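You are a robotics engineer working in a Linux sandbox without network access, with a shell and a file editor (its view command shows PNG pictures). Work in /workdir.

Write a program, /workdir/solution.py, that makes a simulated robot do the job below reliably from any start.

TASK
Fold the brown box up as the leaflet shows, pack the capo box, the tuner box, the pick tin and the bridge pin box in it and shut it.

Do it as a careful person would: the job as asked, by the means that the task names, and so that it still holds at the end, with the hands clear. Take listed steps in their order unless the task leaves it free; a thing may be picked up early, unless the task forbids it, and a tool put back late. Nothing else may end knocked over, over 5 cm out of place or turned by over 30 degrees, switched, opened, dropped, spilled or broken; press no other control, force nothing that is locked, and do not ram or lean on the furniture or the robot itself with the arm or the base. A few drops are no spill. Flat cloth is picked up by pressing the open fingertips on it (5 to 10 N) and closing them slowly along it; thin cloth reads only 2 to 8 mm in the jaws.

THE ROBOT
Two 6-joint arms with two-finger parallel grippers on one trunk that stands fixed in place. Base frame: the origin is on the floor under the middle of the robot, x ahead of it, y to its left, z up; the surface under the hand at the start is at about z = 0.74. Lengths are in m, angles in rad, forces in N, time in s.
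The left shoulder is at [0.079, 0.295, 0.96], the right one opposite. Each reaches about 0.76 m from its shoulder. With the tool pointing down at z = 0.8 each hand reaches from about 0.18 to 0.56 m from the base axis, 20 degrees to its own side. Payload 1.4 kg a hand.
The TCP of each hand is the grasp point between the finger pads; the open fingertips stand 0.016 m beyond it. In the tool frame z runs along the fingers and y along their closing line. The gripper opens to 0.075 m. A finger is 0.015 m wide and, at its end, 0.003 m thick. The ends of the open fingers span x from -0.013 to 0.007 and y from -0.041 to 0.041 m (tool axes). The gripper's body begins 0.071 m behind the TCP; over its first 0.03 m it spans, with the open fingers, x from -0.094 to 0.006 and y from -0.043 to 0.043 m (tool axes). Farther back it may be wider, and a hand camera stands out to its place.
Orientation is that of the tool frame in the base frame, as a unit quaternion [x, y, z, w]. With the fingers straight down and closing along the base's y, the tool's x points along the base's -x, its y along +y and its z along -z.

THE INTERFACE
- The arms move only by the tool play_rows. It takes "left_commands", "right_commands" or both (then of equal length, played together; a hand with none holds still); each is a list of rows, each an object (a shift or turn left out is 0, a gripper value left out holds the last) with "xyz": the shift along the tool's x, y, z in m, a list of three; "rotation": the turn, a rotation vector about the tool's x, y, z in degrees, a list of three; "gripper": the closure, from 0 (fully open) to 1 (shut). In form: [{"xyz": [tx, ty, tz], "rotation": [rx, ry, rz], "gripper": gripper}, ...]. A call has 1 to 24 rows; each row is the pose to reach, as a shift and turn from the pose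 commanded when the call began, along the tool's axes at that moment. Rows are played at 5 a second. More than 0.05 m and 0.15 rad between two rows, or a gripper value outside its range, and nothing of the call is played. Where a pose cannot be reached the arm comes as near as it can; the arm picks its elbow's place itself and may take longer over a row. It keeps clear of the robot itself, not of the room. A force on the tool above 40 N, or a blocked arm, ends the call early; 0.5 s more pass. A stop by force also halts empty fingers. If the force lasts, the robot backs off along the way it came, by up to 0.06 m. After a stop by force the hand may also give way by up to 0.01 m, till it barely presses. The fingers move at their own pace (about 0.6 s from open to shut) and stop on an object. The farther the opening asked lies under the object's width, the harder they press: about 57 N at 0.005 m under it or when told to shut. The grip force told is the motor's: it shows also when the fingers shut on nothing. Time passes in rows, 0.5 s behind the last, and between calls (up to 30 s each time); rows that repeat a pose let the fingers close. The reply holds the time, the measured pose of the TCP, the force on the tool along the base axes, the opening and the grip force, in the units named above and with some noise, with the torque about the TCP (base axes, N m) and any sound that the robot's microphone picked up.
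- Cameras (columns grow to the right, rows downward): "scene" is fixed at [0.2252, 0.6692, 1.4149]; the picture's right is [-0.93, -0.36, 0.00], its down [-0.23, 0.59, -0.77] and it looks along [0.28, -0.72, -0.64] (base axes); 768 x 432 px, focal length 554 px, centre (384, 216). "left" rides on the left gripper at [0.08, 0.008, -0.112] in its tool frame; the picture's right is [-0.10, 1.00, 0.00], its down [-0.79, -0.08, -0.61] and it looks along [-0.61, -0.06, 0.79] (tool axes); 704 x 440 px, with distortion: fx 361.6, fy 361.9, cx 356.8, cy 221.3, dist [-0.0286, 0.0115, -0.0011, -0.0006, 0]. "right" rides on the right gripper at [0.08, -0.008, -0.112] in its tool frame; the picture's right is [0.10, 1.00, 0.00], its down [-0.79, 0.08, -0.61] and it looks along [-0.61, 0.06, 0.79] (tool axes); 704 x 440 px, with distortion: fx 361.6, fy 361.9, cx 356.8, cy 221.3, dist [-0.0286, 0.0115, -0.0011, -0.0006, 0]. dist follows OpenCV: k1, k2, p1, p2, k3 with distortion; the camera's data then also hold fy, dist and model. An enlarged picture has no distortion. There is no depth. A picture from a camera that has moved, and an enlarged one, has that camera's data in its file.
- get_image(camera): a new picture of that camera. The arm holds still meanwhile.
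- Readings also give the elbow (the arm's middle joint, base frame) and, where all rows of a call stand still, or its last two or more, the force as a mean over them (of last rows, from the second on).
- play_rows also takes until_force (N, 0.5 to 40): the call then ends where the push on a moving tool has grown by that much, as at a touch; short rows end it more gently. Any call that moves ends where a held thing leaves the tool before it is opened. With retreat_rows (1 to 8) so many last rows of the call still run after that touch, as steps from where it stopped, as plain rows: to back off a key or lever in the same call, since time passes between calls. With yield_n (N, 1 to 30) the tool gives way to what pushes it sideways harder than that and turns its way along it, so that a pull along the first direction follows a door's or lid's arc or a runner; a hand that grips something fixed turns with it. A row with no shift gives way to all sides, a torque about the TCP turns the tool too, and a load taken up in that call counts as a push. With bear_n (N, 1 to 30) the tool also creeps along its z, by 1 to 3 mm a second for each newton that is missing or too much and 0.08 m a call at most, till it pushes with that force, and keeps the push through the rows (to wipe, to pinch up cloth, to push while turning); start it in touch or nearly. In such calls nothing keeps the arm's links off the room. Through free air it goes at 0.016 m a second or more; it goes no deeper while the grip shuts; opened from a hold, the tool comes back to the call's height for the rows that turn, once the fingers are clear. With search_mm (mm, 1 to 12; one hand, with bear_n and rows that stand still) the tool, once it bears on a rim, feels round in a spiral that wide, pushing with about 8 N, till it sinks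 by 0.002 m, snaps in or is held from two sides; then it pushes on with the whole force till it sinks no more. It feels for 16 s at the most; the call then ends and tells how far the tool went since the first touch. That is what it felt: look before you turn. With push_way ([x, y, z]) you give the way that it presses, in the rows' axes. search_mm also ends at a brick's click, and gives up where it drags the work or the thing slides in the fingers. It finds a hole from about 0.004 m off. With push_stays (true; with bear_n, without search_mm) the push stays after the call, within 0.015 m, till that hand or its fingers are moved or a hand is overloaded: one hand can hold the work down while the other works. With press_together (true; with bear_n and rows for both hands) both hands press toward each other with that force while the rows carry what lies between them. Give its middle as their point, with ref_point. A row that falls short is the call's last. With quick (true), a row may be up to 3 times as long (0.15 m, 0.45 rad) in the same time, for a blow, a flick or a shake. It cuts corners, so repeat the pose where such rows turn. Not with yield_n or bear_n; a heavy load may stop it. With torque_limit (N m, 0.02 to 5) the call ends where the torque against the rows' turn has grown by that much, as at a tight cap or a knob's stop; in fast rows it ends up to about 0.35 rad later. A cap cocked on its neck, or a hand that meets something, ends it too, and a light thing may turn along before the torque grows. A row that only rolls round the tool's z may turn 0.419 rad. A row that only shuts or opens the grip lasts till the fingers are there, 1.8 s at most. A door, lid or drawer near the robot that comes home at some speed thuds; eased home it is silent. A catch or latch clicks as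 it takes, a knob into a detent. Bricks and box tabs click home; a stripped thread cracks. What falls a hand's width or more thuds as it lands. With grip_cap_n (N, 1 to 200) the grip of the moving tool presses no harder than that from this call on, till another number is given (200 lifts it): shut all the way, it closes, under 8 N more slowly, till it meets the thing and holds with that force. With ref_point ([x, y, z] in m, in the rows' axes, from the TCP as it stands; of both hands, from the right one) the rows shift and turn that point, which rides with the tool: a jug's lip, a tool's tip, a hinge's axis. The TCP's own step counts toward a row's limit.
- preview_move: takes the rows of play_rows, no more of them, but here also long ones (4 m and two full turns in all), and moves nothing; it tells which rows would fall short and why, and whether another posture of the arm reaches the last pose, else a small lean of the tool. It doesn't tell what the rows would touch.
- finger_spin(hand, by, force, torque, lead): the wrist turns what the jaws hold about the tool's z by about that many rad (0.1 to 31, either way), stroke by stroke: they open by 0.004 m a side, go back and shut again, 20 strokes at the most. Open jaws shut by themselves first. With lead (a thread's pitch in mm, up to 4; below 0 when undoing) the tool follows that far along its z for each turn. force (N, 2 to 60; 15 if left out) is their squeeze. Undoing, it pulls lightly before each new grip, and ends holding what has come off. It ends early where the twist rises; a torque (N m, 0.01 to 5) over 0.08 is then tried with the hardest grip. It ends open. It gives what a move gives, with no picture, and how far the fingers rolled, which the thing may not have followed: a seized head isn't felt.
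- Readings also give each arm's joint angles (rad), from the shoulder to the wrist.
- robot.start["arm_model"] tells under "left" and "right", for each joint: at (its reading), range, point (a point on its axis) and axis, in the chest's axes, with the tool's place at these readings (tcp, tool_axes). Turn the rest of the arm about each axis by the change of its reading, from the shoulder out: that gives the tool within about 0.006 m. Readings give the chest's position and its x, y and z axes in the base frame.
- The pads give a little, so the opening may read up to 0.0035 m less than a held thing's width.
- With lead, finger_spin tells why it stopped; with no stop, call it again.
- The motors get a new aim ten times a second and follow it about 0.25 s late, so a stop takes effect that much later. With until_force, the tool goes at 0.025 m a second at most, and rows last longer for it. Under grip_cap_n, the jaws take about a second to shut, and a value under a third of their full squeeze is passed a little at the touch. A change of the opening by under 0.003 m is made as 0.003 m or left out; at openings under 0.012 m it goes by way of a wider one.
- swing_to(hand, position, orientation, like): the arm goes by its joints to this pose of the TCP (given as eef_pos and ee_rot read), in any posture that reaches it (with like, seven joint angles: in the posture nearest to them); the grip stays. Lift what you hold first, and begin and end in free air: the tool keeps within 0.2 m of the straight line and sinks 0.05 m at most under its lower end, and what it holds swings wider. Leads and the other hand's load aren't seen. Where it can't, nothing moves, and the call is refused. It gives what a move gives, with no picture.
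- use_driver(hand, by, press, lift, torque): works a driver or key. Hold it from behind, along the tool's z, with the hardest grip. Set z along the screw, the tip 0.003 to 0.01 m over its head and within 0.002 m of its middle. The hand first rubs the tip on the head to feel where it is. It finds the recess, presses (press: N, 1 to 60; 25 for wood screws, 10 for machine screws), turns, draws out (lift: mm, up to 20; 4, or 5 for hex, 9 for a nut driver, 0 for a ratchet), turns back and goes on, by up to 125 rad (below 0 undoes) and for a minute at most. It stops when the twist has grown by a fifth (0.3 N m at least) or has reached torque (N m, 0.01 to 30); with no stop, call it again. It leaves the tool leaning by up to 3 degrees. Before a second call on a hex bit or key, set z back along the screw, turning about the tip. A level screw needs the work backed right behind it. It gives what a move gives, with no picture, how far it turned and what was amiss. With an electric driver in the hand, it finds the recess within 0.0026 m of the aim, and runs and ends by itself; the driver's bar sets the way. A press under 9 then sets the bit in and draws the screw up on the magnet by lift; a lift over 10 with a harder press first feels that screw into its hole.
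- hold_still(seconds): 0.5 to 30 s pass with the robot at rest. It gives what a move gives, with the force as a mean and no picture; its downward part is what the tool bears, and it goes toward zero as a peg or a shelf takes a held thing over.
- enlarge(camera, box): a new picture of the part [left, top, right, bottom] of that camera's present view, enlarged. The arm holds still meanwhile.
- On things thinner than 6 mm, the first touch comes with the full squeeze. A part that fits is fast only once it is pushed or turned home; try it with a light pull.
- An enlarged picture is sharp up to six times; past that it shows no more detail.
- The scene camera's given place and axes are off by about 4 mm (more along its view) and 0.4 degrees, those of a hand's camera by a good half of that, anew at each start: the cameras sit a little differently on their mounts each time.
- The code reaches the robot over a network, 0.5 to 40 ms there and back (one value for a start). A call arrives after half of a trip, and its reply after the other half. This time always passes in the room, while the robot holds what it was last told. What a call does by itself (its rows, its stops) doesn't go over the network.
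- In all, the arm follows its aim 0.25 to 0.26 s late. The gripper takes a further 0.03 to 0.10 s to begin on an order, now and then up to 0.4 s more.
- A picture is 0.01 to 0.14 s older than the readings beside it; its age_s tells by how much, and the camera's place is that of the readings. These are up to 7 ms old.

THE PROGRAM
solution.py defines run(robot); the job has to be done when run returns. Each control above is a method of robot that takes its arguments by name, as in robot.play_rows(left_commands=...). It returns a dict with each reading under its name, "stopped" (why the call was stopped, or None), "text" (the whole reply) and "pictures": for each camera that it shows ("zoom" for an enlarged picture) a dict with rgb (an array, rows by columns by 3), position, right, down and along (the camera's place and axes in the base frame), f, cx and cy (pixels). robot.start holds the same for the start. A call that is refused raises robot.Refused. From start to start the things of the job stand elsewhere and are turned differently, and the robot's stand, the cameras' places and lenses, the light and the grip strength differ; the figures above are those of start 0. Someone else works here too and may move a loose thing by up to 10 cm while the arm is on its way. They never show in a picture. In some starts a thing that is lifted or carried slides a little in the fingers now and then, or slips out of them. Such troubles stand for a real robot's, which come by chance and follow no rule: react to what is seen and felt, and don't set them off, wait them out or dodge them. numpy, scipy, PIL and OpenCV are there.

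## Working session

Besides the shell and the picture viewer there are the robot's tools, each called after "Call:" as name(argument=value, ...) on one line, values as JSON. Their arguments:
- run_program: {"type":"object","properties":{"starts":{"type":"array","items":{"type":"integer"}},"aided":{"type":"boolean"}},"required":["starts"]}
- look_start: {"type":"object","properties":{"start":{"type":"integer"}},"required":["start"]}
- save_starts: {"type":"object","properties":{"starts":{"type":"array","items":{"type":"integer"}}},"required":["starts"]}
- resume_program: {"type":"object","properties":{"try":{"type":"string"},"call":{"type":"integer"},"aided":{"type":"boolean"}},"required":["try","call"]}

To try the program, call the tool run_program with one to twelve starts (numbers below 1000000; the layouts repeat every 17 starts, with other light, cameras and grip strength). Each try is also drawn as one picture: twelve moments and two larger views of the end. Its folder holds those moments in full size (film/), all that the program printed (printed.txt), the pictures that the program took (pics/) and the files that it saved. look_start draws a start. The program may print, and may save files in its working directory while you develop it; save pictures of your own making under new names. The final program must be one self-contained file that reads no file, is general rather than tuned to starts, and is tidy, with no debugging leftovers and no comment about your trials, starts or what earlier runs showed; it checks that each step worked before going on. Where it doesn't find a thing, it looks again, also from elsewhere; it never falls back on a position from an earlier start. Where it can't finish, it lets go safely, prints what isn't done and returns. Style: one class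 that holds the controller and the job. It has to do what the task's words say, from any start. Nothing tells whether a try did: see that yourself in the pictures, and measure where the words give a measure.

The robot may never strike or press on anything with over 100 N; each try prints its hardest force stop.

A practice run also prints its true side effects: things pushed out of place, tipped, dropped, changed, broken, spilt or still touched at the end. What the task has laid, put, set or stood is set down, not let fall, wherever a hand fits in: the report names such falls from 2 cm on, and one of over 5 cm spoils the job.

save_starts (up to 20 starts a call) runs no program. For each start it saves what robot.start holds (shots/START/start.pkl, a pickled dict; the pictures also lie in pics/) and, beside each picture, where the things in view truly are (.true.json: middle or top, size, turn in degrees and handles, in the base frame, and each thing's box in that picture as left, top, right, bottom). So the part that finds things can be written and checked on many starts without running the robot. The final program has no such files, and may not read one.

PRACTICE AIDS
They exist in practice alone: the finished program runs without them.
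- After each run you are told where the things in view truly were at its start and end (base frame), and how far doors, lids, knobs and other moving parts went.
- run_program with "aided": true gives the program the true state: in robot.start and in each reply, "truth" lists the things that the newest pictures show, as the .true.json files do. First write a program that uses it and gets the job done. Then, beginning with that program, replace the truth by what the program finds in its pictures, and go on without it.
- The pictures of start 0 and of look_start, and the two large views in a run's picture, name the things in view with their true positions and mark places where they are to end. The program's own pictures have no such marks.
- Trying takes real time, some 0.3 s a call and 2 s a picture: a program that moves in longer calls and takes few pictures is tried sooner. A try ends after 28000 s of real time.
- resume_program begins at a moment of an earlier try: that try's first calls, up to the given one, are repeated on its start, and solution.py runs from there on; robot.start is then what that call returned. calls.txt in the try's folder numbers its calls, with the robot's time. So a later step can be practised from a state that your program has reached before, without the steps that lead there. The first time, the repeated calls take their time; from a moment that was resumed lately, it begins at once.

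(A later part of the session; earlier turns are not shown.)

View /workdir/tmp/chk181b.png

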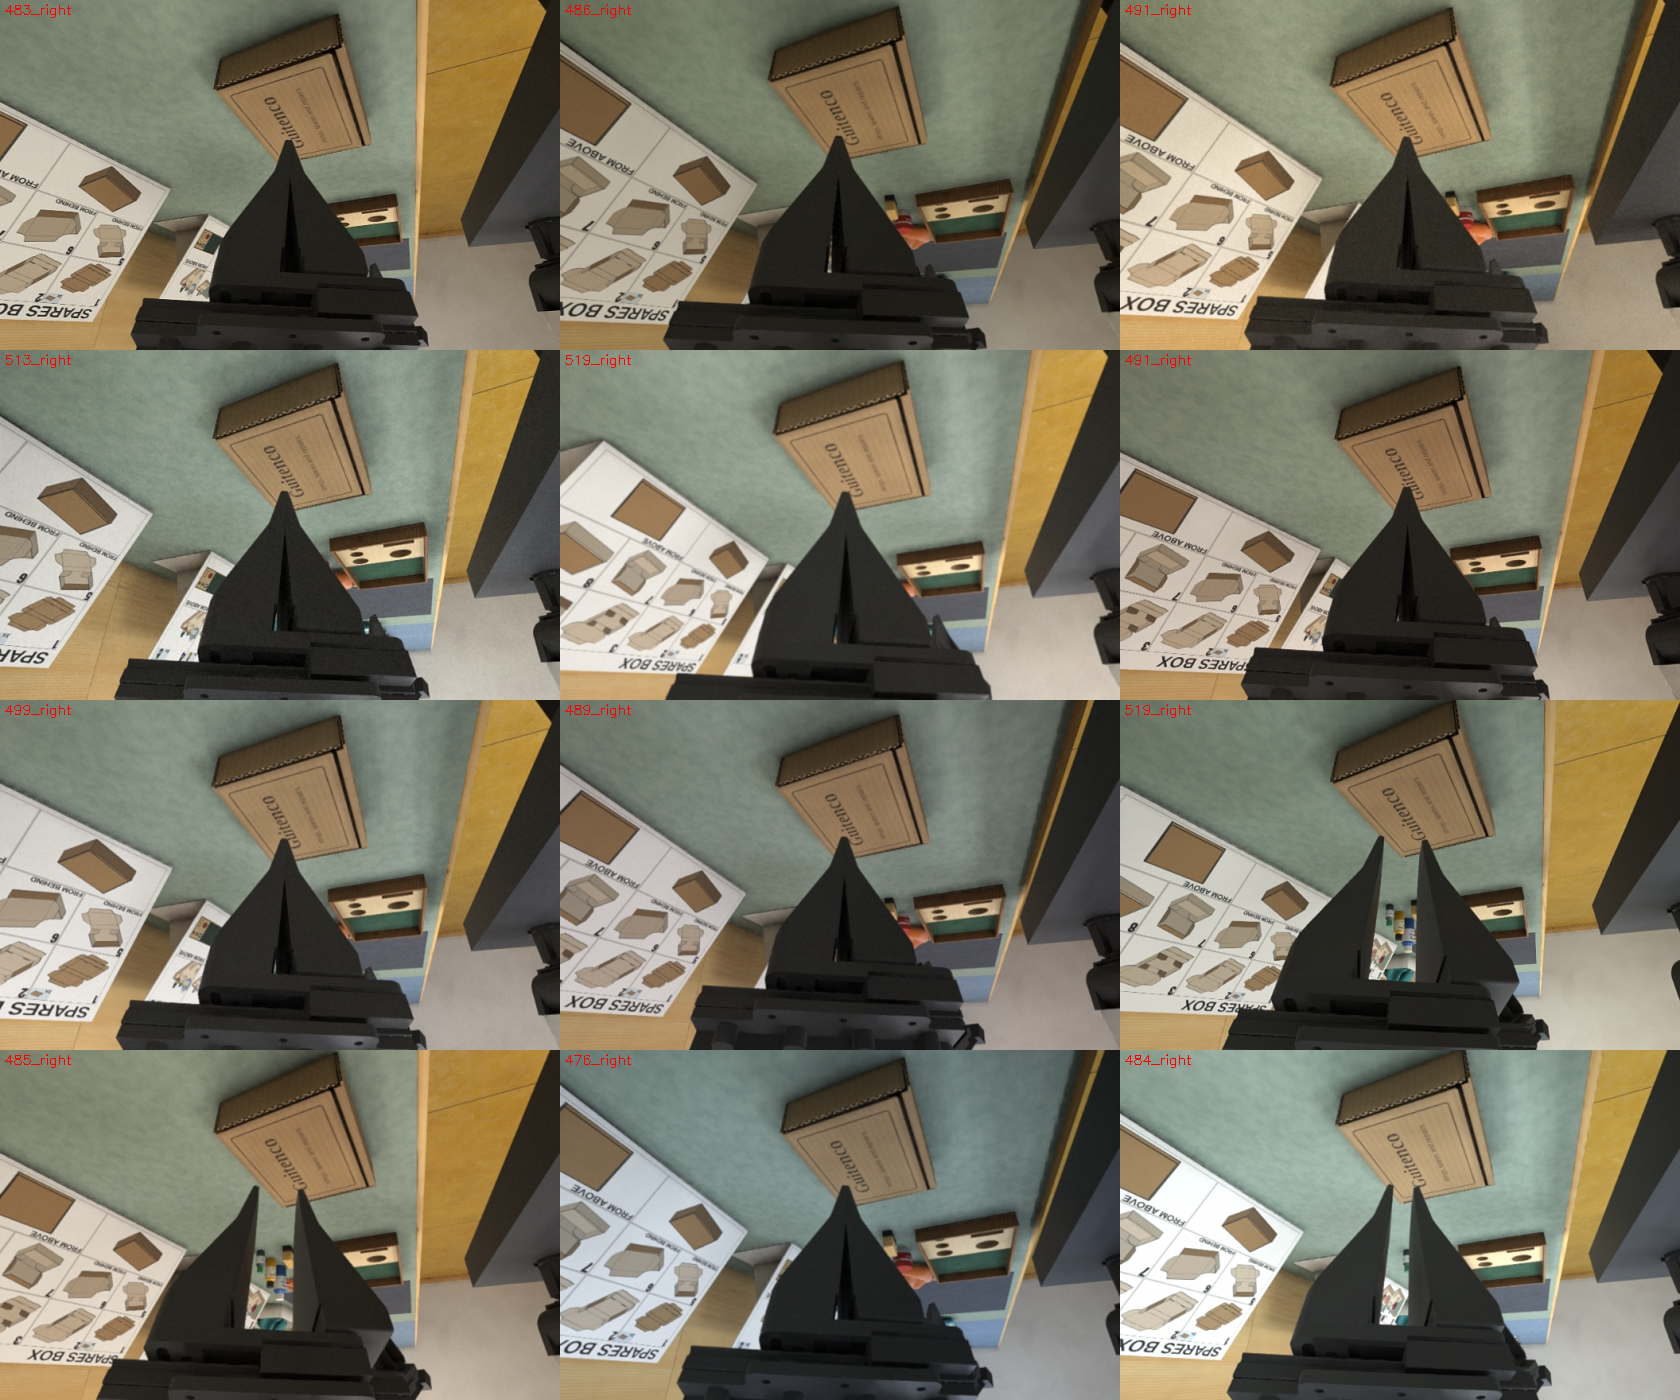

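```bash
cd /workdir && sed -n 520,1000p solution.py
```

```text
            continue
        for size, doubt, angles in guesses:
            def errors(x):
                over = (spots @ ways).max(0) - (pixels(view, block(resting(size, *x), size)) @ ways).max(0)
                return (over - np.clip(over.mean(), -1, 2)) * mm
            fit = least_squares(errors, (*middle[:2], *angles), x_scale=[0.001] * 2 + [2] * len(angles), method="lm", max_nfev=60)
            best = min(best, (doubt + np.sqrt(np.mean(fit.fun ** 2)), resting(size, *fit.x), size), key=lambda match: match[0])
    return best


def matches(view, name, places, size):
    """How well (0 to 1) a thing's patch in a picture agrees with its lying at each of these places."""
    def area(spots):
        mask = np.zeros(view["free"].shape, np.uint8)
        fill(mask, spots)
        return mask * view["free"] > 0
    seen = [area(spots) for spots in patches(view, name) if cv2.contourArea(spots) > 1000]
    shadows = [area(hull(pixels(view, block(place, size)))) for place in places]
    return np.array([max([(patch & shadow).sum() / (1 + (patch | shadow).sum()) for patch in seen], default=0) for shadow in shadows])


# -------------------------------------------------------------- the left hand's poses on the box (mm)
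def on_floor(z, v=22):
    """A fingertip on the floor."""
    return at((0, v, z), lean(31, 10))


def on_edge(crease, tilt=0, out=0, up=0):
    """A pad on the edge of the flat side wall, which is tipped up about the crease at that v."""
    v, z = (130 - crease + out) * rot("z", tilt)[:2, 0]
    return at((-20, crease + v, z + up), lean(6 - tilt / 4, 3 + 0.4 * tilt), CORNER + (0, OPEN / 2000, 0))


def on_far_side(z):
    """A fingertip on the flat side wall."""
    return at((-20, 102, z), lean(33, 0, 90), CORNER)


def on_side(angle, force):
    """The outer finger under a side wall, folding it."""
    gap, folds = np.interp(angle, (30, 70, 109, 135), (24, 14, 14, 20)), {"side": angle}
    t = against("side", folds, (0, 118), lean(np.interp(angle, (15, 90, 140, 160), (52, 35, 30, 22)), 12), gap, 1)
    return to(moved(t, z=max(0, 6 - 1000 * carry(t, TIP + (0, gap / 2000, 0))[2])), force * inward("side", folds), gap)


def on_ear(name, angle, force=0, clear=0, up=0):
    """The shut fingers on an ear of the upright side wall."""
    folds = {"side": 86, name: angle}
    u, leaning, spins = (105, (8, 19), (0, 50, 60)) if name == "bear" else (-105, (6, 10), (105, 75, 60))
    t = against(name, folds, (u, 112), lean(*leaning, np.interp(angle, (0, 90, 150), spins)), clear=clear)
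    return to(moved(t, z=up), force * inward(name, folds), 0)


def beside_wall(angle, force=0, clear=0, up=0):
    """The shut fingers on the outside of the upright side wall."""
    t = against("side", {"side": angle}, (0, 112), lean(8, 15), clear=clear)
    return to(moved(t, z=up), force * inward("side", {"side": angle}), 0)


def side_grip(u=40, tilt=0):
    """Jaws across the upright side wall; tilt tips the box up about that wall's foot."""
    return folded("side", {"side": 89 - tilt}) @ at((u, 108.5, HALF), rot("x", -90) @ lean(0, 21))


def inner_grip(front=0, top=0, inner=0):
    return folded("inner", {"front": front, "top": top, "inner": inner}) @ at((-142, 46, HALF), rot("y", -90) @ lean(22, 0, 90))


def profile(front, top, inner, high, low):
    """Outer points (u, z): that high on the front wall, its top's two corners, that far along the inner wall."""
    folds = {"front": front, "top": top, "inner": inner}
    spots = (("front", -69.1 - high), ("front", -114.1), ("top", -120.9), ("inner", -120.9 - low))
    return np.array([1000 * carry(folded(name, folds), (u / 1000, 0, 0))[::2] for name, u in spots])


def jaws(point, tilt, gap, push=SLACK):
    """Jaws across the front wall, the rear fingertip at a point (u, z)."""
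    return to(at((point[0], 42, point[1]), rot("y", -tilt) @ lean(18, 0, 90), TIP + (0, gap / 2000, 0)), push, gap)


def raising(front, force=0, clear=0):
    """The shut fingers under the front wall."""
    points, (across, along) = profile(front, 2, 57, 36, 0), rot("z", 27).T[:2, :2]
    tip = points[0] + across * (((points[:3] - points[0]) @ across - (2.5, 3.5, 4)).min() - clear)
    return jaws(tip + max(0, 8 - tip[1]) * along / along[1], 27, 0, force * rot("y", -min(35, 90 - front))[:, 0])


def rolling(front, top, inner, tilt, loose, push=SLACK, clear=0):
    """One finger before the front wall and one on the inner wall."""
    points, total = profile(front, top, inner, 0, 30), front + top + inner
    across, wall, face = (rot("z", angle)[:2, 0] for angle in (tilt, 90 - front, 90 - total))
    tip = points[3] - face * (clear + 2.5 * max(0, np.sin(np.radians(total - tilt))))
    return jaws(tip, tilt, max(0, (tip - points[0]) @ wall / (across @ wall) + loose), push)


def on_top(z, force=0, v=50):
    """The shut fingers over the top of the rolled front wall."""
    return to(at((-63, v, z), lean(22, 3)), (0.1 * force, -0.15 * force, -force), 0)


def front_grip():
    return at((-65.7, 55, 22), lean(30, -2, 90))


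def lid_grip(name, folds, spot, side=42, off=0):
    """Jaws across the lid or one of its flaps, coming from the side."""
    return folded(name, folds) @ at((*spot, HALF + off), rot("y", 90) @ lean(side, 0, 90))


def under_lid(back, lid, force=0):
    """The lower finger under the lid's wing, raising the back wall."""
    folds, share = {"back": back, "lid": lid}, np.clip((back + lid - 15) / 70, 0, 1)
    axes = blend(pose(r=lean(52, 18)), pose(r=lean(42, 0, 90)), share)[:3, :3]
    return to(against("wing", folds, (165 + 23 * share, 100), axes, 32, 1), force * inward("wing", folds), 32)


def behind_lid(back, lid, gap, clear=0):
    """The upper finger behind the lid; the farther back that leans, the more the pose spares the arm's reach."""
    v, front = (np.interp(back, (22, 43, 63), values) for values in ((45, 24, 24), (30, 12, 0)))
    return against("lid", {"back": back, "lid": lid}, (178, v), lean(57, front, 15), gap, -1, clear)


def straddling(back, lid):
    """Open jaws with one finger behind the back wall and the other on the lid."""
    folds, points = {"back": back, "lid": lid}, finger_points(OPEN, (-1,))
    poses = [against("back", folds, (105, 32), lean(57, 0, spin), OPEN, 1) for spin in range(0, 90, 2)]
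    return poses[max(0, np.argmax([standoff("lid", folds, carry(t, points)) < 0 for t in poses]) - 1)]


def shoehorn(u, z):
    """The shut fingers as a wall for the tuck's edge to slide down on; it overhangs while the tuck still points at it."""
    side, front = (np.interp(u, (-86, -72, -56), angles) for angles in ((42, 36, 25), (-20, -10, 10)))
    return at((u, -22, z), lean(side, front, 90))


def on_lid(lid, clear=0):
    return against("lid", {"back": 90, "lid": lid}, (226, 0), lean(22, 20, 90), clear=clear)


class BoxPacker:
    def __init__(self, robot):
        self.robot, self.last = robot, robot.start
        self.command = {s: links(s, self.joints(s))[-1] for s in HAND}
        self.mount = {s: inv(self.command[s]) @ camera_pose(self.last["pictures"][HAND[s]]) for s in HAND}
        self.errors = {s: np.zeros(15) for s in HAND}  # of the joints (6), the camera's mount (6) and the shoulder's place (3)
        self.goal, self.push = dict(self.command), {s: np.zeros(6) for s in HAND}
        self.gap = {s: self.opening(s) for s in HAND}
        self.box, self.folds, self.seen, self.worked = lying(0.4, 0, 0), dict.fromkeys(CREASES, 0.0), np.zeros(len(CREASES)), ()
        self.clicks, self.lifted = 0, {}  # lifted: where a hand can set down what it carries
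        self.stages = ["tray_steps", "lid_steps", "packing_steps", "shutting_steps"]
        self.views, self.things, self.table_edge = [], {}, 0
        self.tries, self.runs = [], []  # the steps that were begun, and those that ran through

    # ------------------------------------------------------------------------------------- the arms
    def joints(self, s):
        return np.delete(np.array(self.last[HAND[s] + "_joint angles"]), 2)

    def opening(self, s):
        return 1000 * self.last[HAND[s] + "_finger_gap"]

    def lag(self, s):
        return joints_for(s, self.command[s])[0] - self.joints(s)

    def posture(self, s):
        """The joint angles with their flex and play."""
        return self.joints(s) + FLEX * torques(s, self.joints(s))[0] - PLAY * np.tanh(self.lag(s) / 0.003)

    def tool(self, s):
        """Where the tool truly is."""
        return corrected(s, self.posture(s), self.errors[s])

    def motors(self, s, t):
        """The joint readings at which the tool truly has this pose, and their margin."""
        q, margin = joints_for(s, pose(-self.errors[s][12:]) @ t)
        return q - self.errors[s][:6] - FLEX * torques(s, q)[0], margin

    def placed(self, s, t):
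        return self.box @ mirrored(s, t)

    def local(self, s, t):
        return mirrored(s, inv(self.box) @ t)

    def here(self, s):
        return self.local(s, self.goal[s])

    def miss(self, s):
        """How far (mm, box frame) the fingertips lie off their goal."""
        return 1000 * (carry(self.local(s, self.tool(s)), TIP) - carry(self.here(s), TIP))

    def call(self, control, **arguments):
        try:
            reply = getattr(self.robot, control)(**arguments)
        except self.robot.Refused as refusal:
            raise RuntimeError(refusal)
        self.last = {**self.last, **reply}
        self.clicks += reply["text"].partition("heard")[2].count("click")
        return reply

    def rows(self, s, commands):
        steps = [between(self.command[s], t) for t in commands]
        return [{"xyz": step[:3].tolist(), "rotation": np.degrees(step[3:]).tolist()} for step in steps]

    def play(self, rows, gaps):
        """Plays poses and openings. Card may slide out of the jaws; any other stop is trouble."""
        while any(rows.values()):
            rows, gaps = self.in_short_rows(rows, gaps)
            commands = {s: self.rows(s, rows[s][:24]) for s in rows}
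            for s in gaps:
                for row, gap in zip(commands[s], gaps[s]):
                    row["gripper"] = float(np.clip(1 - gap / OPEN, 0, 1))
            reply, played = self.call("play_rows", **{HAND[s] + "_commands": commands[s] for s in rows}), 24
            self.command.update({s: rows[s][:24][-1] for s in rows})
            if reply["stopped"] or "short by" in reply["text"]:
                self.command = {s: links(s, self.joints(s))[-1] for s in HAND}
                if self.lifted or "left the tool" not in (reply["stopped"] or ""):
                    raise RuntimeError(reply["stopped"] or "a pose was out of reach")
                played, count = int(reply["stopped"].split()[3]) - 1, len(next(iter(rows.values())))
                rows = {s: rows.get(s) or [self.aim(s, self.goal[s], self.push[s])] * count for s in HAND}
                gaps = {s: gaps.get(s) or [self.gap[s]] * count for s in HAND}
            rows, gaps = ({s: values[played:] for s, values in table.items()} for table in (rows, gaps))

    def in_short_rows(self, rows, gaps):
        """Halves the steps that are too long for one row."""
        k = 0
        while k < len(next(iter(rows.values()))):
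            before = {s: rows[s][k - 1] if k else self.command[s] for s in rows}
            if max(max(np.linalg.norm(between(before[s], rows[s][k]).reshape(2, 3), axis=1) / (0.048, 0.147)) for s in rows) < 1:
                k += 1
                continue
            for s in rows:
                rows[s].insert(k, blend(before[s], rows[s][k], 0.5))
            for values in gaps.values():
                values.insert(k, values[max(k - 1, 0)])
        return rows, gaps

    def aim(self, s, t, push, lead=0):
        """The command that brings the soft arm to a pose and makes it push there; lead gets moving joints over their friction."""
        q = self.motors(s, t)[0]
        weight, load = torques(s, q, push)
        if push.any():
            load *= STRAIN / max(STRAIN, np.linalg.norm(between(links(s, q)[-1], links(s, q + load / GAIN)[-1])[:3]))
        return within(s, q + load / GAIN + SAG[0] + SAG[1] * weight + lead * (0.9 * (STICK[0] + STICK[1] * abs(weight)) + PLAY))

    def move(self, s, mine, others=(), step=15, swing=0.09, rest=0):
        """Leads this hand and the other through way points (box frame), by at most step (mm) and swing (rad) a row."""
        paths = {hand: list(path) for hand, path in ((s, mine), (-s, others)) if len(path)}
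        legs, states = max(map(len, paths.values())), {}
        for hand, path in paths.items():
            states[hand] = [(self.goal[hand], self.push[hand], self.gap[hand])]
            for point in path + [to()] * (legs - len(path)):
                goal, push, gap = point if isinstance(point, tuple) else to(point)
                if push is not None:
                    push = (np.r_[push, 0, 0, 0][:6] * (1, hand, 1, hand, 1, hand)).reshape(2, 3) @ self.box[:3, :3].T
                new = (None if goal is None else self.placed(hand, goal), None if push is None else push.ravel(), gap)
                states[hand].append(tuple(old if value is None else value for old, value in zip(states[hand][-1], new)))
        counts = np.ones(legs)
        for hand, path in states.items():
            for k, (a, b) in enumerate(zip(path, path[1:])):
                shift, angle = np.linalg.norm(between(a[0], b[0]).reshape(2, 3), axis=1)
                elbows = [max(0.55, self.motors(hand, state[0])[0][2]) for state in (a, b)]  # a stretched arm must go slowly
                counts[k] = max(counts[k], 1000 * shift / step, angle / swing, np.linalg.norm(a[1] - b[1]) / 2, abs(a[2] - b[2]) / 25,
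                                np.ptp(elbows) / np.interp(min(elbows), (0.6, 1.2), (0.05, 0.25)))
        rows, gaps = {}, {}
        for hand, path in states.items():
            rows[hand], openings, before, lead = [], [], self.joints(hand), np.zeros(6)
            for a, b, count in zip(path, path[1:], np.ceil(counts - 1e-6)):
                for share in np.arange(1, count + 1) / count:
                    goal, push = blend(a[0], b[0], share), a[1] + share * (b[1] - a[1])
                    q = self.motors(hand, goal)[0]
                    moving = abs(q - before) > 0.0015
                    lead, before = np.where(moving, np.sign(q - before), lead / 2), np.where(moving, q, before)
                    rows[hand].append(self.aim(hand, goal, push, lead))
                    openings.append(a[2] + share * (b[2] - a[2]))
            rows[hand] += [self.aim(hand, goal, push, 0.6 * lead)] * rest
            if any(state[2] != self.gap[hand] for state in path):
                gaps[hand] = openings + openings[-1:] * rest
            self.goal[hand], self.push[hand], self.gap[hand] = path[-1]
        self.play(rows, gaps)

    def way(self, s, t, count=0):
        """Poses (box frame) by which a hand gets to another one, turning all its joints evenly."""
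        start, end = (joints_for(s, goal)[0] for goal in (self.goal[s], self.placed(s, t)))
        return [self.local(s, links(s, q)[-1]) for q in np.linspace(start, end, 1 + (count or 1 + int(max(abs(end - start)) / 0.4)))[1:]]

    def travel(self, s, mine, others=None):
        """Goes through free air to a way point for this hand and one for the other."""
        points = {hand: point if isinstance(point, tuple) else to(point) for hand, point in ((s, mine), (-s, others)) if point is not None}
        self.move(s, *([to(t, SLACK, gap) for t in self.way(hand, goal, 4 * (len(points) - 1))] for hand, (goal, _, gap) in points.items()),
                  step=35, swing=0.14, rest=1)

    def reaches(self, s, path):
        """Whether the robot would lead a hand through these poses, with a little room to spare toward its body."""
        commands = [self.aim(s, moved(self.placed(s, t), u=-10, z=-10), np.zeros(6)) for t in self.way(s, path[0]) + path[1:]]
        return "short by" not in self.call("preview_move", **{HAND[s] + "_commands": self.rows(s, commands)})["text"]

    def swing(self, s, t):
        """Sends an arm by its joints to a pose (box frame), whatever it was told before."""
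        command = self.aim(s, self.placed(s, t), np.zeros(6))
        self.call("swing_to", hand=HAND[s], position=command[:3, 3].tolist(), orientation=Rotation.from_matrix(command[:3, :3]).as_quat().tolist(),
                  like=np.insert(joints_for(s, command)[0], 2, 0).tolist())
        self.command[s], self.goal[s], self.push[s] = command, self.placed(s, t), np.zeros(6)

    def settle(self, *hands):
        """Coaxes free hands to within a millimetre of their goals."""
        for _ in range(5):
            rows = {}
            for s in hands:
                if np.linalg.norm(carry(self.tool(s), TIP) - carry(self.goal[s], TIP)) > 0.001:
                    off, weight = self.motors(s, self.goal[s])[0] - self.motors(s, self.tool(s))[0], torques(s, self.joints(s))[0]
                    edge = np.sign(off) * (SAG[0] + SAG[1] * weight) + 0.85 * (STICK[0] + STICK[1] * abs(weight))
                    lead = np.sign(off) * np.maximum(edge, np.sign(off) * self.lag(s))
                    rows[s] = [within(s, self.joints(s) + np.where(abs(off) > 0.001, off + lead, self.lag(s)))]
            self.play(rows, {})

    def grip(self, s, what=None, thickness=0, force=200):
        """Shuts the jaws with at most that force, and makes sure that they hold something that thick (mm)."""
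        self.call("play_rows", grip_cap_n=force, **{HAND[s] + "_commands": [{"gripper": 1.0}] * 2})
        self.gap[s] = 0
        if what:
            self.holds(s, what, thickness)

    def holds(self, s, what, thickness):
        if not max(1, thickness - 4.5) < self.opening(s) < thickness + 4:
            raise RuntimeError(f"the {what} is not in the {HAND[s]} hand")

    def let_go(self):
        """Slackens both hands; each then sets down what it carries, opens, and draws back, or else sideways, out of the work."""
        lifted, self.lifted = self.lifted, {}
        for s in HAND:
            self.goal[s], self.push[s], self.gap[s] = self.tool(s), np.zeros(6), self.opening(s)
        with suppress(RuntimeError):
            self.move(1, [to(), to()], [to(), to()])
        stuck = sorted(HAND, key=lambda hand: (hand in lifted, -self.goal[hand][2, 3]))
        for s in stuck * 2:
            if s not in stuck:
                continue
            with suppress(RuntimeError):
                if s in lifted and self.opening(s) > 1:
                    place = lifted.pop(s)
                    self.move(s, [moved(place, z=1000 * max(0, (self.here(s) - place)[2, 3])), place], rest=1)
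            self.goal[s] = self.tool(s)
            back = drawn_back(self.here(s), 55)
            if carry(self.placed(s, back), hand_points(self.gap[s] + 24))[:, 0].min() < BODY:
                back = moved(self.here(s), v=90, z=5) if self.here(s)[1, 3] < 0.09 else moved(self.here(s), z=55)
            with suppress(RuntimeError):
                self.move(s, [to(gap=min(OPEN, self.gap[s] + 24)), to(), to(), back, moved(back, v=20, z=40)])
                self.travel(s, self.lookout(s))
                stuck.remove(s)
        for s in HAND:
            with suppress(RuntimeError):
                self.swing(s, self.lookout(s))

    # ---------------------------------------------------------------------------------- the cameras
    def view(self, s):
        """A new picture of a hand's camera (0: the scene's), with the arms blanked out."""
        name = HAND.get(s, "scene")
        picture = self.call("get_image", camera=name)["pictures"][name]
        view = view_of(picture, self.tool(s) @ nudged(self.mount[s], self.errors[s][6:12]) if s else camera_pose(picture))
        for hand in HAND:
            tool = self.tool(hand)
            for (a, b), radius in zip(*shell(hand, joints_for(hand, tool)[0], self.opening(hand))):
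                for point in np.linspace(a, b, 12):
                    depth = carry(inv(view["pose"]), point)[2]
                    if depth > 1.5 * radius + 0.01:
                        spot = np.clip(pixels(view, point), -4000, 4000).astype(int).tolist()
                        cv2.circle(view["free"], spot, int(view["focal"][0] * radius / depth) + 3, 0, -1)
            for finger in (1, -1):
                points = carry(tool, finger_points(self.opening(hand), (finger,)))
                if carry(inv(view["pose"]), points)[:, 2].min() > 0.02:
                    fill(view["free"], hull(pixels(view, points)), 0)
        for kind in ("card", "bare", "other"):
            view[kind] *= view["free"]
        return view

    def calibrate(self):
        """Learns each arm's joint errors and camera mount from views of the flat blank and from touches on it."""
        self.box, parked = lying(0, 0, 0), at((220, 430, 220), lean(10, 10, 20))
        for s in HAND:
            self.swing(s, parked)
        self.travel(1, *[to(viewing((420, 20, 15), lean(18, 10, 60), 420), gap=0)] * 2)
        x, y, yaw, _ = max((find_blank(self.view(s)) for s in HAND), key=lambda match: match[3])
        self.travel(-1, parked)
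        flat, spread = panel_frames(np.eye(4), {}), np.repeat([0.05, 0.002, 0.005, 0.006], [6, 3, 3, 3])
        blank, sights, touches, numbers = np.array([x, y, yaw]), [], [], np.zeros(33)

        def meaning(numbers):
            return lying(*blank + numbers[:3] * (0.05, 0.05, 5)), dict(zip(HAND, numbers[3:].reshape(2, -1) * spread))

        def errors(numbers):
            box, arms = meaning(numbers)
            return np.concatenate([weight @ between(box @ seen, corrected(s, q, arms[s]) @ nudged(self.mount[s], arms[s][6:12]))
                                   for s, q, seen, weight in sights]
                                  + [[(carry(corrected(s, q, arms[s]), finger_points(0))[:, 2].min() - TOUCH) / 0.0006 for s, q in touches], numbers])
        for s in HAND:
            todo = list(CALIBRATION)
            for u, v, *leaning in todo:
                self.travel(s, to(viewing((420 + u, 500 * s * y + v, 0), lean(*leaning), 300), gap=0))
                view = self.view(s)
                guess = inv(lying(*find_blank(view)[:3])) @ view["pose"]
                scale = np.repeat([0.03, 0.08], 3)
                step, sureness, (found, sought) = fitted(lambda n: ([{**view, "pose": nudged(guess, n)}], flat), np.zeros(6), scale, (24, 16, 8, 4, 2))
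                if found.sum() > max(60, 0.7 * sought.sum()):
                    doubt = np.linalg.inv(sureness) * np.outer(scale, scale) + np.diag(np.repeat([0.0006, 0.002], 3) ** 2)
                    sights.append((s, self.posture(s), nudged(guess, step), np.linalg.inv(np.linalg.cholesky(doubt))))
                    numbers = least_squares(errors, numbers, loss="soft_l1", f_scale=2).x
                    self.errors = meaning(numbers)[1]
                elif len(todo) < 14:
                    todo.append((u, v, *leaning))
            self.travel(s, parked)
        good = np.linalg.norm(errors(numbers)[:-33].reshape(-1, 6), axis=1) < 7
        if any(sum(ok for ok, sight in zip(good, sights) if sight[0] == s) < 6 for s in HAND):
            raise RuntimeError("the views of the blank do not agree")
        self.box = meaning(numbers)[0]
        for axes in (lean(45, 12), lean(20, 5, 90)):
            spot = at((400 - 1000 * self.box[0, 3], 76, 0), axes)
            self.travel(1, *[to(moved(spot, z=50), gap=0)] * 2)
            self.move(1, *[[moved(spot, z=15), to(spot, (0, 0, -3))]] * 2, step=10, rest=2)
            touches += [(s, self.posture(s)) for s in HAND]
            self.move(1, *[[to(moved(spot, z=15), SLACK), moved(spot, z=50)]] * 2, step=20)
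        self.box, self.errors = meaning(least_squares(errors, numbers, loss="soft_l1", f_scale=2).x)
        # The views hardly tell how far ahead it all lies; on that the motors' readings are taken at their word.
        ahead = np.mean([links(s, self.joints(s))[-1][0, 3] - self.tool(s)[0, 3] for s in HAND]) - 0.002
        for s in HAND:
            self.errors[s][12] += ahead
            self.goal[s] = self.tool(s)
        self.box[0, 3] += ahead
        self.table_edge = self.box[0, 3] - 0.165

    def lookout(self, s, side=22, far=380):
        """A pose from which a hand sees the whole box."""
        middle = 1000 * carry(self.box, (0.03, 0, 0)) * (1, s, 0)
        return self.local(s, lying(0, 0, 0) @ mirrored(s, viewing((np.clip(middle[0], 370, 480), middle[1] + 20, 15), lean(side, 10, 60), far)))

    def look(self):
        """Finds the box and the angles of its creases anew, starting from what they should be and from what they were."""
        for side, far in ((22, 380), (10, 420), (32, 420)):
            self.travel(1, *(to(self.lookout(s, side, far), gap=0) for s in HAND))
            views = [self.view(s) for s in HAND]
            belief = np.r_[place_of(self.box), [self.folds[crease] for crease in CREASES]]
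            lost = far > 380
            loose = np.array([int(name in self.worked or lost and (not self.clicks or name in "back lid wing tuck")) for name, _ in CREASES])

            former = np.where(loose, self.seen, belief[3:])

            def frames(numbers):
                return panel_frames(lying(*numbers[:3]), dict(zip(CREASES, numbers[3:])))

            def score(numbers):
                return covered(views, frames(numbers)) - 0.5 * min(abs(numbers - belief)[3:].sum(), 70 + abs(numbers[3:] - former).sum())
            places = belief[:3] + np.mgrid[-3:4, -3:4, -3:4].reshape(3, -1).T * (0.04, 0.04, 20) if lost else [belief[:3]]
            rough = max(places, key=lambda place: score(np.r_[place, belief[3:]]))
            rough = searched(lambda place: score(np.r_[place, belief[3:]]), rough, (0.015, 0.015, 5), [[]] * 3)
            rough = max((searched(score, np.r_[rough, folds], np.r_[0.005, 0.005, 2, 6 * loose], [[]] * 3 + [[0, 20, 45, 70, 90] * k for k in loose])
                         for folds in (belief[3:], former)), key=score)
            numbers, _, (found, sought) = fitted(
                lambda n: ([{**view, "pose": nudged(view["pose"], step)} for view, step in zip(views, n[-12:].reshape(2, 6))], frames(n)),
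                np.r_[rough, np.zeros(12)], np.r_[0.005, 0.005, 2, 2 + 3 * loose, np.tile(np.repeat([0.001, 0.003], 3), 2)], (6, 4, 3, 2))
            if found.sum() > max(80, 0.7 * sought.sum()):
                box = lying(*numbers[:3])
                if max(abs(numbers[:3] - belief[:3]) / (0.015, 0.015, 8)) > 1:  # the box was shoved, so things may have missed it
                    self.things = {}
                self.things.update({name: (box @ inv(self.box) @ place, size) for name, (place, size) in self.things.items() if self.packed(name)})
                self.box, self.seen, self.views = box, numbers[3:-12], views
                self.folds = dict(zip(CREASES, self.seen))
                for s, view in zip(HAND, views):
                    if "wing" in self.worked and self.fold("wing", s) > 30 and self.fold("back") < 70:
                        self.expect(s, wing=wing_fold(view, box @ (MIRROR if s < 0 else np.eye(4)), self.lid_folds(wing=self.fold("wing", s))))
                return
        raise RuntimeError("the box is not to be seen")

    def expect(self, s=0, **folds):
        """Notes the angles at which creases should now stand."""
        self.folds.update({(name, s if (name, s) in CREASES else 0): angle for name, angle in folds.items()})

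    def fold(self, name, s=0):
        return self.folds[name, s]

    def lid_folds(self, **others):
        return {"back": self.fold("back"), "lid": self.fold("lid"), **others}

    # -------------------------------------------------------------------------------------- folding
```

```bash
cd /workdir && sed -n 1000,1300p solution.py
```

```text
    # -------------------------------------------------------------------------------------- folding
    def under_body(self):
        """How far (mm) the flat blank's front end reaches in under the robot's body."""
        return 1000 * (BODY - carry(self.box, [(-0.165, v, 0) for v in (-0.08, 0.08)])[:, 0].min())

    def slide_blank(self, mm):
        """Drags the flat blank away from the robot, under a fingertip of each hand; it follows them about half the way."""
        spot = moved(on_floor(4, 60), u=350 - 1000 * self.box[0, 3])
        self.travel(1, *[to(moved(spot, z=60), gap=0)] * 2)
        self.move(1, *[[moved(spot, z=10), to(spot, (0, 0, -4))]] * 2, rest=1)
        self.box = moved(self.box, u=2 * mm)
        self.move(1, *[[to(spot, (3, 0, -4))]] * 2, step=10, rest=2)
        self.move(1, *[[to(moved(spot, z=6), SLACK), moved(spot, z=50)]] * 2)
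        self.box = moved(self.box, u=-mm)

    def lift_edge(self, s, crease, pin, gap, lift):
        """Creases the card: the other hand pins it down beyond the crease, and this one lifts its edge with a pad."""
        def tipping(tilt):
            return to(on_edge(crease, tilt), rot("x", tilt) @ (0, -np.interp(tilt, (0, 15), (4.5, 9)), np.interp(tilt, (0, 20), (0, lift))))
        self.travel(s, to(on_edge(crease, 0, 8, 70), gap=OPEN), to(pin(70), gap=gap))
        self.move(s, [on_edge(crease, 0, 7, 15)], [pin(15)], rest=1)
        self.settle(1, -1)
        self.move(s, [on_edge(crease, 0, 4), to(push=(0, 0, -4))], [pin(3), to(push=(0, 0, -22))], step=6)
        self.move(s, [to(on_edge(crease), (0, -4.5, -4))], step=2, rest=1)
        self.move(s, [tipping(tilt) for tilt in (0.5, 2, 5, *range(9, 46, 4), 39, 33, 27, 21)])
        self.move(s, [to(on_edge(crease, 19), SLACK), on_edge(crease, 19, 25)])

    def fold_side(self, s):
        """Folds a side wall well past upright, so that it springs back to upright; works where along it the arms reach best."""
        middle = self.box
        self.box = middle @ pose((np.clip(0.39 - middle[0, 3], -0.04, 0.045), 0, 0))
        try:
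            self.turn_side(s)
        finally:
            self.box = middle

    def turn_side(self, s):
        """To get under the wall, the blank is tipped up about its far side; where that is creased already, the wall itself is lifted."""
        def under(v, z):
            return at((0, v, z), lean(52, 12), TIP + (0, 0.013, 0))
        hold, start, far = [on_floor(4), to(push=(0, 0, -20))], self.fold("side", s), self.fold("side", -s)
        if max(start, far) < 8:
            self.lift_edge(s, -86.5, on_far_side, OPEN, 1.8)
            self.expect(-s, side=18)
            self.move(s, [to(under(150, 50), gap=24), under(140, 12), under(116, 10)], swing=0.14)
            self.move(-s, [to(push=SLACK), to(), on_far_side(53), to(on_floor(56), gap=0), *hold])
        else:
            if start < (20 if self.again() else 8):
                self.lift_edge(s, 86.5, on_floor, 0, 4)
                self.move(s, [on_edge(86.5, 19, 25, 40)], [to(push=SLACK), on_floor(50)])
            self.travel(s, to(under(150, 80), gap=24), to(on_floor(80), gap=0))
            low = 4.5 + min(15, max(0, start - 15) / 4)
            self.move(s, [under(137, 16), under(137, low + 2)], [on_floor(13), *hold], step=20)
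            self.move(s, [under(137, low)])
            self.settle(s)
            self.move(s, [to(under(v, low), (0, 0, -1)) for v in (134, 121)], step=5, rest=1)
            self.move(s, [to(under(116, low + 8), (0, -2, 0))], step=5)
        angles = (*np.arange(max(34, start), 95, 8), 98, 109, 120, 131, 142, 150, 157)
        self.move(s, [on_side(angle, np.interp(angle, (90, 130, 142, 157), (5, 7, 11, 23))) for angle in angles], rest=2)
        for force in (27, 30):
            if carry(self.tool(s), TIP)[2] > TABLE + 0.0145:
                self.move(s, [on_side(157, force)], rest=2)
        self.move(s, [on_side(angle, max(0, angle - 90) / 10) for angle in (130, 115, 100, 88)] + [moved(on_side(85, 0)[0], v=15, z=30)])
        self.move(s, [moved(self.here(s), z=30)], [to(push=SLACK), on_floor(75, 40)], step=25)
        self.expect(s, side=88, **{ear: -30 for ear in ("fear", "bear") if self.fold(ear, s) < 30})

    def fold_ears(self, s):
        """Turns both ears of a side wall in, well past square, and stands the wall up again."""
        ears = [name for name in ("fear", "bear") if self.fold(name, s) < 68]
        starts = {name: min(self.fold(name, s), 40) - 18 for name in ears}
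        self.travel(s, on_ear(ears[0], starts[ears[0]], 0, 10, 55) if ears else beside_wall(70, 0, 10, 55), to(on_floor(80), gap=0))
        self.move(-s, [on_floor(13), on_floor(4), to(push=(0, 0, -12))], step=25)
        for name, start in starts.items():
            self.move(s, [on_ear(name, start, 0, 10, 45), on_ear(name, start, 0, 8)], step=30, swing=0.14)
            self.move(s, [on_ear(name, angle, np.interp(angle, (-30, 20, 60, 160), (0.5, 1.5, 1.2, 1.3)))
                          for angle in np.linspace(start + 20, 160, 10)], swing=0.14, rest=1)
            self.move(s, [on_ear(name, angle) for angle in (120, 95, 70)] + [on_ear(name, 65, up=45)], step=30, swing=0.14)
            self.expect(s, **{name: 85})
        self.move(s, [beside_wall(70, 0, 10, 40), beside_wall(70, 0, 8), beside_wall(92, 3)], step=25, swing=0.14, rest=1)
        self.move(s, [beside_wall(80, 0, 5), beside_wall(80, 0, 5, 55)], [to(), to(push=SLACK), on_floor(75, 40)], step=25)
        self.expect(s, side=87)

    def take_side(self, s, other=None, u=40):
        """Takes the box by a side wall, while the other hand goes to a way point."""
        self.travel(s, to(drawn_back(side_grip(u), 65), gap=30 if self.clicks else 40), other)
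        self.move(s, [side_grip(u)], step=25)
        self.grip(s, "side wall", 2.8)

    def arch(self, s):
        """Lifts the box by a side wall, so that the other hand gets at the flat front end; creases the back wall against the table."""
        def arched(pitch, back=0):
            """The floor with its front raised and the back wall folded, drawn nearer, while the tuck's end rests on the table."""
            hinge, nearer = np.array([69, 0, HALF]) / 1000, 2 * pitch + (1000 * self.box[0, 3] - ahead) * min(1, pitch / 32)
            return moved(pose(hinge, rot("y", pitch)) @ pose(-hinge), u=-nearer, z=207 * np.sin(np.radians(pitch - back)))
        for ahead in (382, 392, 402, 412):
            waiting = moved(drawn_back(arched(32) @ inner_grip(), 10), v=75)
            if self.reaches(-s, [waiting, *(arched(*angles) @ inner_grip() for angles in ((32, 0), (41, 32), (48, 48)))]):
                break
        self.take_side(s, to(waiting, gap=68))
        self.box[0, 3] = max(self.box[0, 3], ROLLING)
        self.lifted = {s: self.here(s)}
        self.move(s, [arched(pitch) @ side_grip(tilt=sag) for pitch, sag in ((10, 10), (20, 17), (32, 22))], step=20, rest=1)
        self.holds(s, "side wall", 2.8)
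        self.move(-s, [drawn_back(arched(32) @ inner_grip(), mm) for mm in (10, 0)], step=30, swing=0.14)
        self.grip(-s, "inner wall", 2.8)
        arch = [arched(34, 14), arched(41, 32), arched(48, 48)]
        self.move(-s, [to(t @ inner_grip(), (1, 0, 1.5)) for t in arch], [to(t @ side_grip(), (-1, 0, -4)) for t in arch], step=12, rest=1)
        lower = [(arched(pitch, pitch), top, inner) for pitch, top, inner in ((38, 11, 13), (25, 12, 35), (12, 13, 57), (0, 13, 72))]
        self.move(-s, [to(t @ inner_grip(0, top, inner), (0, 0, -2, 0, 0.3)) for t, top, inner in lower],
                  [to(t @ side_grip(), SLACK) for t, _, _ in lower], step=12)
        self.lifted = {}

    def crease_ends(self, s):
        """This hand holds a side wall; the other takes the inner wall by its faces, and creases it and the front wall."""
        front, top, inner = (self.fold(name) for name in ("front", "top", "inner"))
        if front + top + inner < 35:
            self.arch(s)
            self.expect(back=13)
        else:
            standing = inner_grip(front, top, max(inner, 65 - front - top))
            self.take_side(s, to(drawn_back(standing, 50), gap=44))
            self.move(-s, [standing], step=20)
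            self.grip(-s, "inner wall", 2.8)
        self.move(-s, [to(inner_grip(0, 12, inner), (0, 0, -8, 0, 0.2)) for inner in (80, 92, 108)], [to(push=(0, 0, -12))], rest=1)
        self.move(-s, [to(inner_grip(0, 6, 72), (0, 0, -2, 0, 0.05))]
                  + [to(inner_grip(front, 3, 61 - front / 7), 4.5 * inward("front", {"front": front})) for front in (5, 15, 30, 45, 58, 70)], rest=1)
        end = inner_grip(33, 2, 58)
        self.move(-s, [to(end, SLACK), to(gap=40), to(), drawn_back(end, 50)])
        self.move(s, [to(push=SLACK), to(gap=40), to(), drawn_back(side_grip(), 65)], [moved(self.here(-s), v=30, z=30)], step=20)
        self.expect(front=25, inner=59)

    def roll_front(self, s):
        """Raises the front wall and rolls the inner wall down over the ears; a wall that is curled already is taken from above."""
        start, curled = max(27, self.fold("front") + 5), self.fold("top") + self.fold("inner") > 88
        below = (jaws((-50, 60), 27, 70) if curled else raising(start, 0, 8))[0]
        ahead = max(0, ROLLING + 0.007 * self.again() - self.box[0, 3])
        self.take_side(-s, to(moved(below, u=1000 * ahead - 10, z=80), gap=0))
        self.box[0, 3] += ahead
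        self.move(-s, [side_grip()])
        self.grip(s)
        if curled:
            self.move(s, [to(gap=70), moved(below, u=-5, z=25), below], [to(push=(0, -1, -12))], step=20)
            self.move(s, [jaws((-10, 65), 27, 70, (2, 0, 0))], step=10, rest=1)
            self.move(s, [jaws((-37, 57), 27, 38, (2, 0, 0))], step=10, rest=3)
        else:
            self.move(s, [moved(below, u=-10, z=12), below], step=20)
            steps = [(front, 1 + front / 17) for front in np.linspace(start + 2, 88, 5)]
            self.move(s, [raising(front, force) for front, force in steps], [to(push=(-force / 2, -1, -12)) for _, force in steps], rest=1)
            self.move(s, [raising(75, 1), raising(50), raising(40), rolling(45, 1, 57, 25, 12, clear=12)], [to(push=(0, -1, -12))], step=20)
        for step in ((52, 1, 60, 25, 12, (1, 0, 0)), (70, 2, 72, 25, 12, (2, 0, -1)), (86, 4, 88, 22, 6, (1.5, 0, -3)),
                     (89, 8, 108, 20, 1, (1, 0, -4)), (90, 12, 125, 18, 0, (2, 0, -4)), (90, 25, 135, 12, -1, (3, 0, -4, 0, 0.05)),
                     (90, 60, 118, 4, -2, (3, 0, -3, 0, 0.08))):
            if step[0] > 88 or not curled:
                self.move(s, [rolling(*step)], rest=1)
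        self.grip(s, "front wall", 10)
        self.move(-s, [to(push=SLACK), to(gap=40), to(), drawn_back(side_grip(), 65)], [to(push=(0, 0, -5))], step=20)
        self.press_tabs(s)

    def latch(self, s):
        """Takes the rolled front wall between the jaws again, to press its tabs home."""
        self.travel(s, jaws((-25, 80), 0, 65), on_top(90, v=90))
        self.move(s, [jaws((-25, 18), 0, 65), jaws((-52, 16), -3, 24)], rest=1)
        self.press_tabs(s)

    def press_tabs(self, s):
        """The other hand presses on the wall's top, while this one squeezes the inner wall's foot over the slots."""
        self.box = self.box @ pose((np.clip(carry(self.local(s, self.tool(s)), TIP)[0] + 0.0657, -0.006, 0.006), 0, 0))
        self.move(-s, [on_top(80), on_top(60)], [jaws((-59.5, 15), -3, 12.5)], step=25, swing=0.14)
        self.settle(-s)
        self.move(-s, [on_top(52, 4), on_top(49, 26)], rest=1)
        for force in (10, 20, 35, 60):
            self.grip(s, force=force)
            self.move(-s, [to()], rest=2)
            if not self.clicks:
                self.move(s, [to(gap=15.5)], rest=3)
            if self.clicks:
                break
        self.move(s, [jaws((-45, 18), 0, 30), jaws((-25, 22), 0, 60)], [on_top(49, 8)], rest=1)
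        self.move(s, [moved(jaws((-25, 80), 0, 60)[0], v=30)], [on_top(50), on_top(90, v=80)], step=20)
        self.expect(**dict(front=89, top=82, inner=97) if self.clicks else dict(front=54, top=40, inner=75))

    def take_front(self, s, other=None):
        """Holds the box down by its front wall, while the other hand goes to a way point."""
        self.travel(s, to(moved(front_grip(), z=60), gap=40), other)
        self.move(s, [front_grip()], step=20)
        self.grip(s, "front wall", 9.6, force=12)
        self.move(s, [to(push=(0, 0, -8))])

    def leave_front(self, s, others=()):
        self.move(s, [to(push=SLACK), to(gap=40), to(), to(), moved(front_grip(), z=60)], others, step=20)

    def station(self):
        """A free place nearby that suits the steps to come, with the front crease still on the table; and how much better it is."""
        now, (low, high) = place_of(self.box), np.array(STATIONS[self.clicks > 0])
        points = np.vstack([carry(frame, points + 0.008 * ways)[::3] for frame, (points, ways) in zip(panel_frames(np.eye(4), self.folds), RIMS)])
        points = points[(points[:, 2] < 0.022) & (points[:, 0] > -0.075)]

        def merit(place):
            overhang = self.table_edge + (0.08 if self.clicks else 0.13) - place[0]
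            return -((np.maximum(low - place, 0) * (2000, 300, 3) + np.maximum(place - high, 0) * (700, 300, 3)).sum()
                     + abs(place - now) @ (30, 30, 0.2) + 5000 * max(0, overhang)
                     + 3 * cluttered(self.views, carry(lying(*place), points)).sum())
        best = searched(merit, now, (0.015, 0.015, 4), ([], [], [0]))
        return lying(*best), merit(best) - merit(now)

    def shift(self, s):
        """Carries the box by a side wall, just off the table, to its station."""
        goal = self.station()[0]
        self.take_side(s, u=0)
        self.move(s, [moved(side_grip(0), z=8)])
        self.box = goal
        self.move(s, [moved(side_grip(0), z=8), side_grip(0)], step=12, swing=0.06, rest=1)
        self.move(s, [to(gap=30), to(), drawn_back(side_grip(0), 65)], step=20)

    def raise_lid(self, s):
        """Raises the back wall by the lid's wing, then creases the lid."""
        def clamp(back, lid, push, off=0):
            return to(lid_grip("lid", {"back": back, "lid": lid}, (188, 66), off=off), push)
        back, lid = self.fold("back"), max(0, self.fold("lid"))
        outside = moved(under_lid(back, lid)[0], v=40)
        self.take_front(-s, to(moved(outside, z=60), gap=32))
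        self.move(s, [outside], step=25)
        self.move(s, [under_lid(back, lid)], step=12, rest=1)
        self.move(s, [under_lid(angle, lid, 1.5) for angle in np.linspace(back + 7, 88 - lid, 6)], swing=0.14, rest=1)
        self.move(s, [clamp(86 - lid, lid, None, 13), clamp(88 - lid, lid, (-1.5, 0, 0))])
        self.grip(s, "lid", 2.8)
        self.move(s, [clamp(89, 6, (-2.5, 0, 0))], rest=1)
        self.move(s, [clamp(*folds, (-1, 0, -1, 0, -0.1)) for folds in ((80, 25), (65, 50), (52, 72), (45, 94))], rest=1)
        self.move(s, [clamp(44, 48, SLACK), to(gap=40), to(), moved(clamp(44, 48, SLACK)[0], v=80)])
        self.leave_front(-s)
        self.expect(back=43, lid=47)

    def fold_wing(self, s):
        """The other hand clamps the lid; this one turns the wing in by its faces, then sweeps and pinches it flat."""
        def wing(angle, v=104, off=0):
            return lid_grip("wing", {**upright, "wing": angle}, (188, v), 42 if off else 60, off)

        def fork(v, depth, gap, force=0):
            return to(wing(0, v, depth - gap / 2), (0, -force, 0), gap)
        spots, side, most = (((188, 140), (188, 66)), 42, 118) if self.fold("wing", -s) < 30 else (((252, 88), (221, 57)), 38, 113)
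        start, upright = self.fold("wing", s), self.lid_folds(lid=max(self.fold("lid"), 90 - self.fold("back")))
        clamp = lid_grip("lid", upright, spots[1], side)
        ready, near = (pose(lid_grip("lid", self.lid_folds(), spot, side)[:3, 3], clamp[:3, :3]) for spot in spots)
        self.travel(s, to(wing(min(start, 50), 145), gap=40), to(ready, gap=30))
        self.move(-s, [near], step=20)
        self.settle(-s)
        self.grip(-s, "lid", 2.8)
        self.move(-s, [clamp])
        if start < 45:
            self.move(s, [wing(start)], step=25)
            self.grip(s, "wing", 2.8)
            self.move(s, [wing(angle) for angle in np.linspace(start, most, 6)[1:]], swing=0.14, rest=1)
            self.move(s, [wing(95), wing(68), to(gap=24), wing(68, 138)], step=20, swing=0.14)
        self.move(s, [wing(35, 145), fork(128, 20, 32), to(), fork(108, 20, 32)], step=20, swing=0.14)
        self.settle(s)
        for *where, force in ((87, 20, 32, 4), (74, 20, 29, 8), (60, 20, 23, 9), (52, 18, 20, 6), (52, 13.1, 14.5, 1)):
            self.move(s, [fork(*where, force)], [to(push=(0, -force, 0))], step=12, rest=1)
        self.move(s, [to(wing(0, 56, 21), SLACK, 60), to(), wing(0, 125, 21)], [to(push=SLACK)], rest=1)
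        self.move(-s, [near, to(gap=30), to(), ready])
        self.expect(s, wing=92)

    def fold_tuck(self, s):
        """Turns the tuck in by its faces, with the lid leaned back and under a light pull."""
        def tuck(back, lid, angle):
            return lid_grip("tuck", {"back": back, "lid": lid, "tuck": angle}, (256, 48), 62)
        back, lid, start = self.fold("back"), self.fold("lid"), self.fold("tuck")
        self.take_front(-s, to(drawn_back(tuck(back, lid, start), 45), gap=40))
        self.move(s, [tuck(back, lid, start)], step=25)
        self.grip(s, "tuck", 2.8)
        steps = ((0, 0, 20, 0), (1, 10, 50, 1.5), (2, 18, 80, 2.5), (2, 24, 112, 3))
        steps = [(tuck(back - b, lid - l, angle), pull) for b, l, angle, pull in steps if angle > start]
        self.move(s, [to(t, (0.3 * pull, 0, pull, 0, -0.2)) for t, pull in steps], [to(push=(-pull, 0, -8)) for _, pull in steps], swing=0.14, rest=1)
        end = tuck(back, lid - 2, 60)
        self.move(s, [to(tuck(back - 1, lid - 12, 85), (0, 0, 1.5)), to(end, SLACK), to(gap=24), drawn_back(end, 45)],
                  [to(push=(-1, 0, -8)), to(push=(0, 0, -8))], step=20, swing=0.14)
        self.leave_front(-s, [moved(self.here(s), v=30)])
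        self.expect(tuck=50)

    def square_front(self, s):
        """Presses the rolled front wall's top down square, now that no hand needs to hold it any more."""
        self.travel(s, on_top(90, v=8))
        self.move(s, [on_top(60, v=8)], step=25)
        self.settle(s)
        self.move(s, [on_top(52, 4, 8), on_top(49, 26, 8), to(push=(9, -4, -30))], rest=2)
        self.move(s, [on_top(50, v=8), on_top(90, v=8)])

    def shut(self, s):
        """This hand brings back wall and lid over; the other stops the box, guides the tuck in and presses the lid down."""
        back, lid = self.fold("back"), self.fold("lid")
        stop, first = against("front", {"front": 90}, (-104, -28), lean(22, 35, 90)), behind_lid(back, lid, 24, 8)
        self.travel(s, to(moved(first, u=-5, v=100, z=10), gap=24), to(moved(stop, u=-20, z=60), gap=0))
        self.move(s, [first], [moved(stop, u=-8), stop], step=20)
        self.settle(-s)
        back = min(back, 43)  # the wings clear the ears only if the back wall rises before the lid comes over
        self.move(s, [to(behind_lid(back + rise, lid, gap), gap=gap) for rise, lid, gap in ((5, 45, 42), (12, 50, 57), (20, 55, OPEN))], rest=1)
        for back, lid, force, down in [(angle, 48, 2, 1) for angle in (45, 60, 75) if angle > back + 23] + [(90, 44, 5, 1), (90, 66, 5, 2.5)]:
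            self.move(s, [to(straddling(back, lid), (-force, 0, -down))], [to(push=(force, 0, 0))], rest=1)
        if self.miss(s)[2] > 8:
            self.move(s, [to(push=(-5, 0, -6))], rest=2)
        if self.miss(s)[2] > 8:
            raise RuntimeError("the lid does not come down")
```

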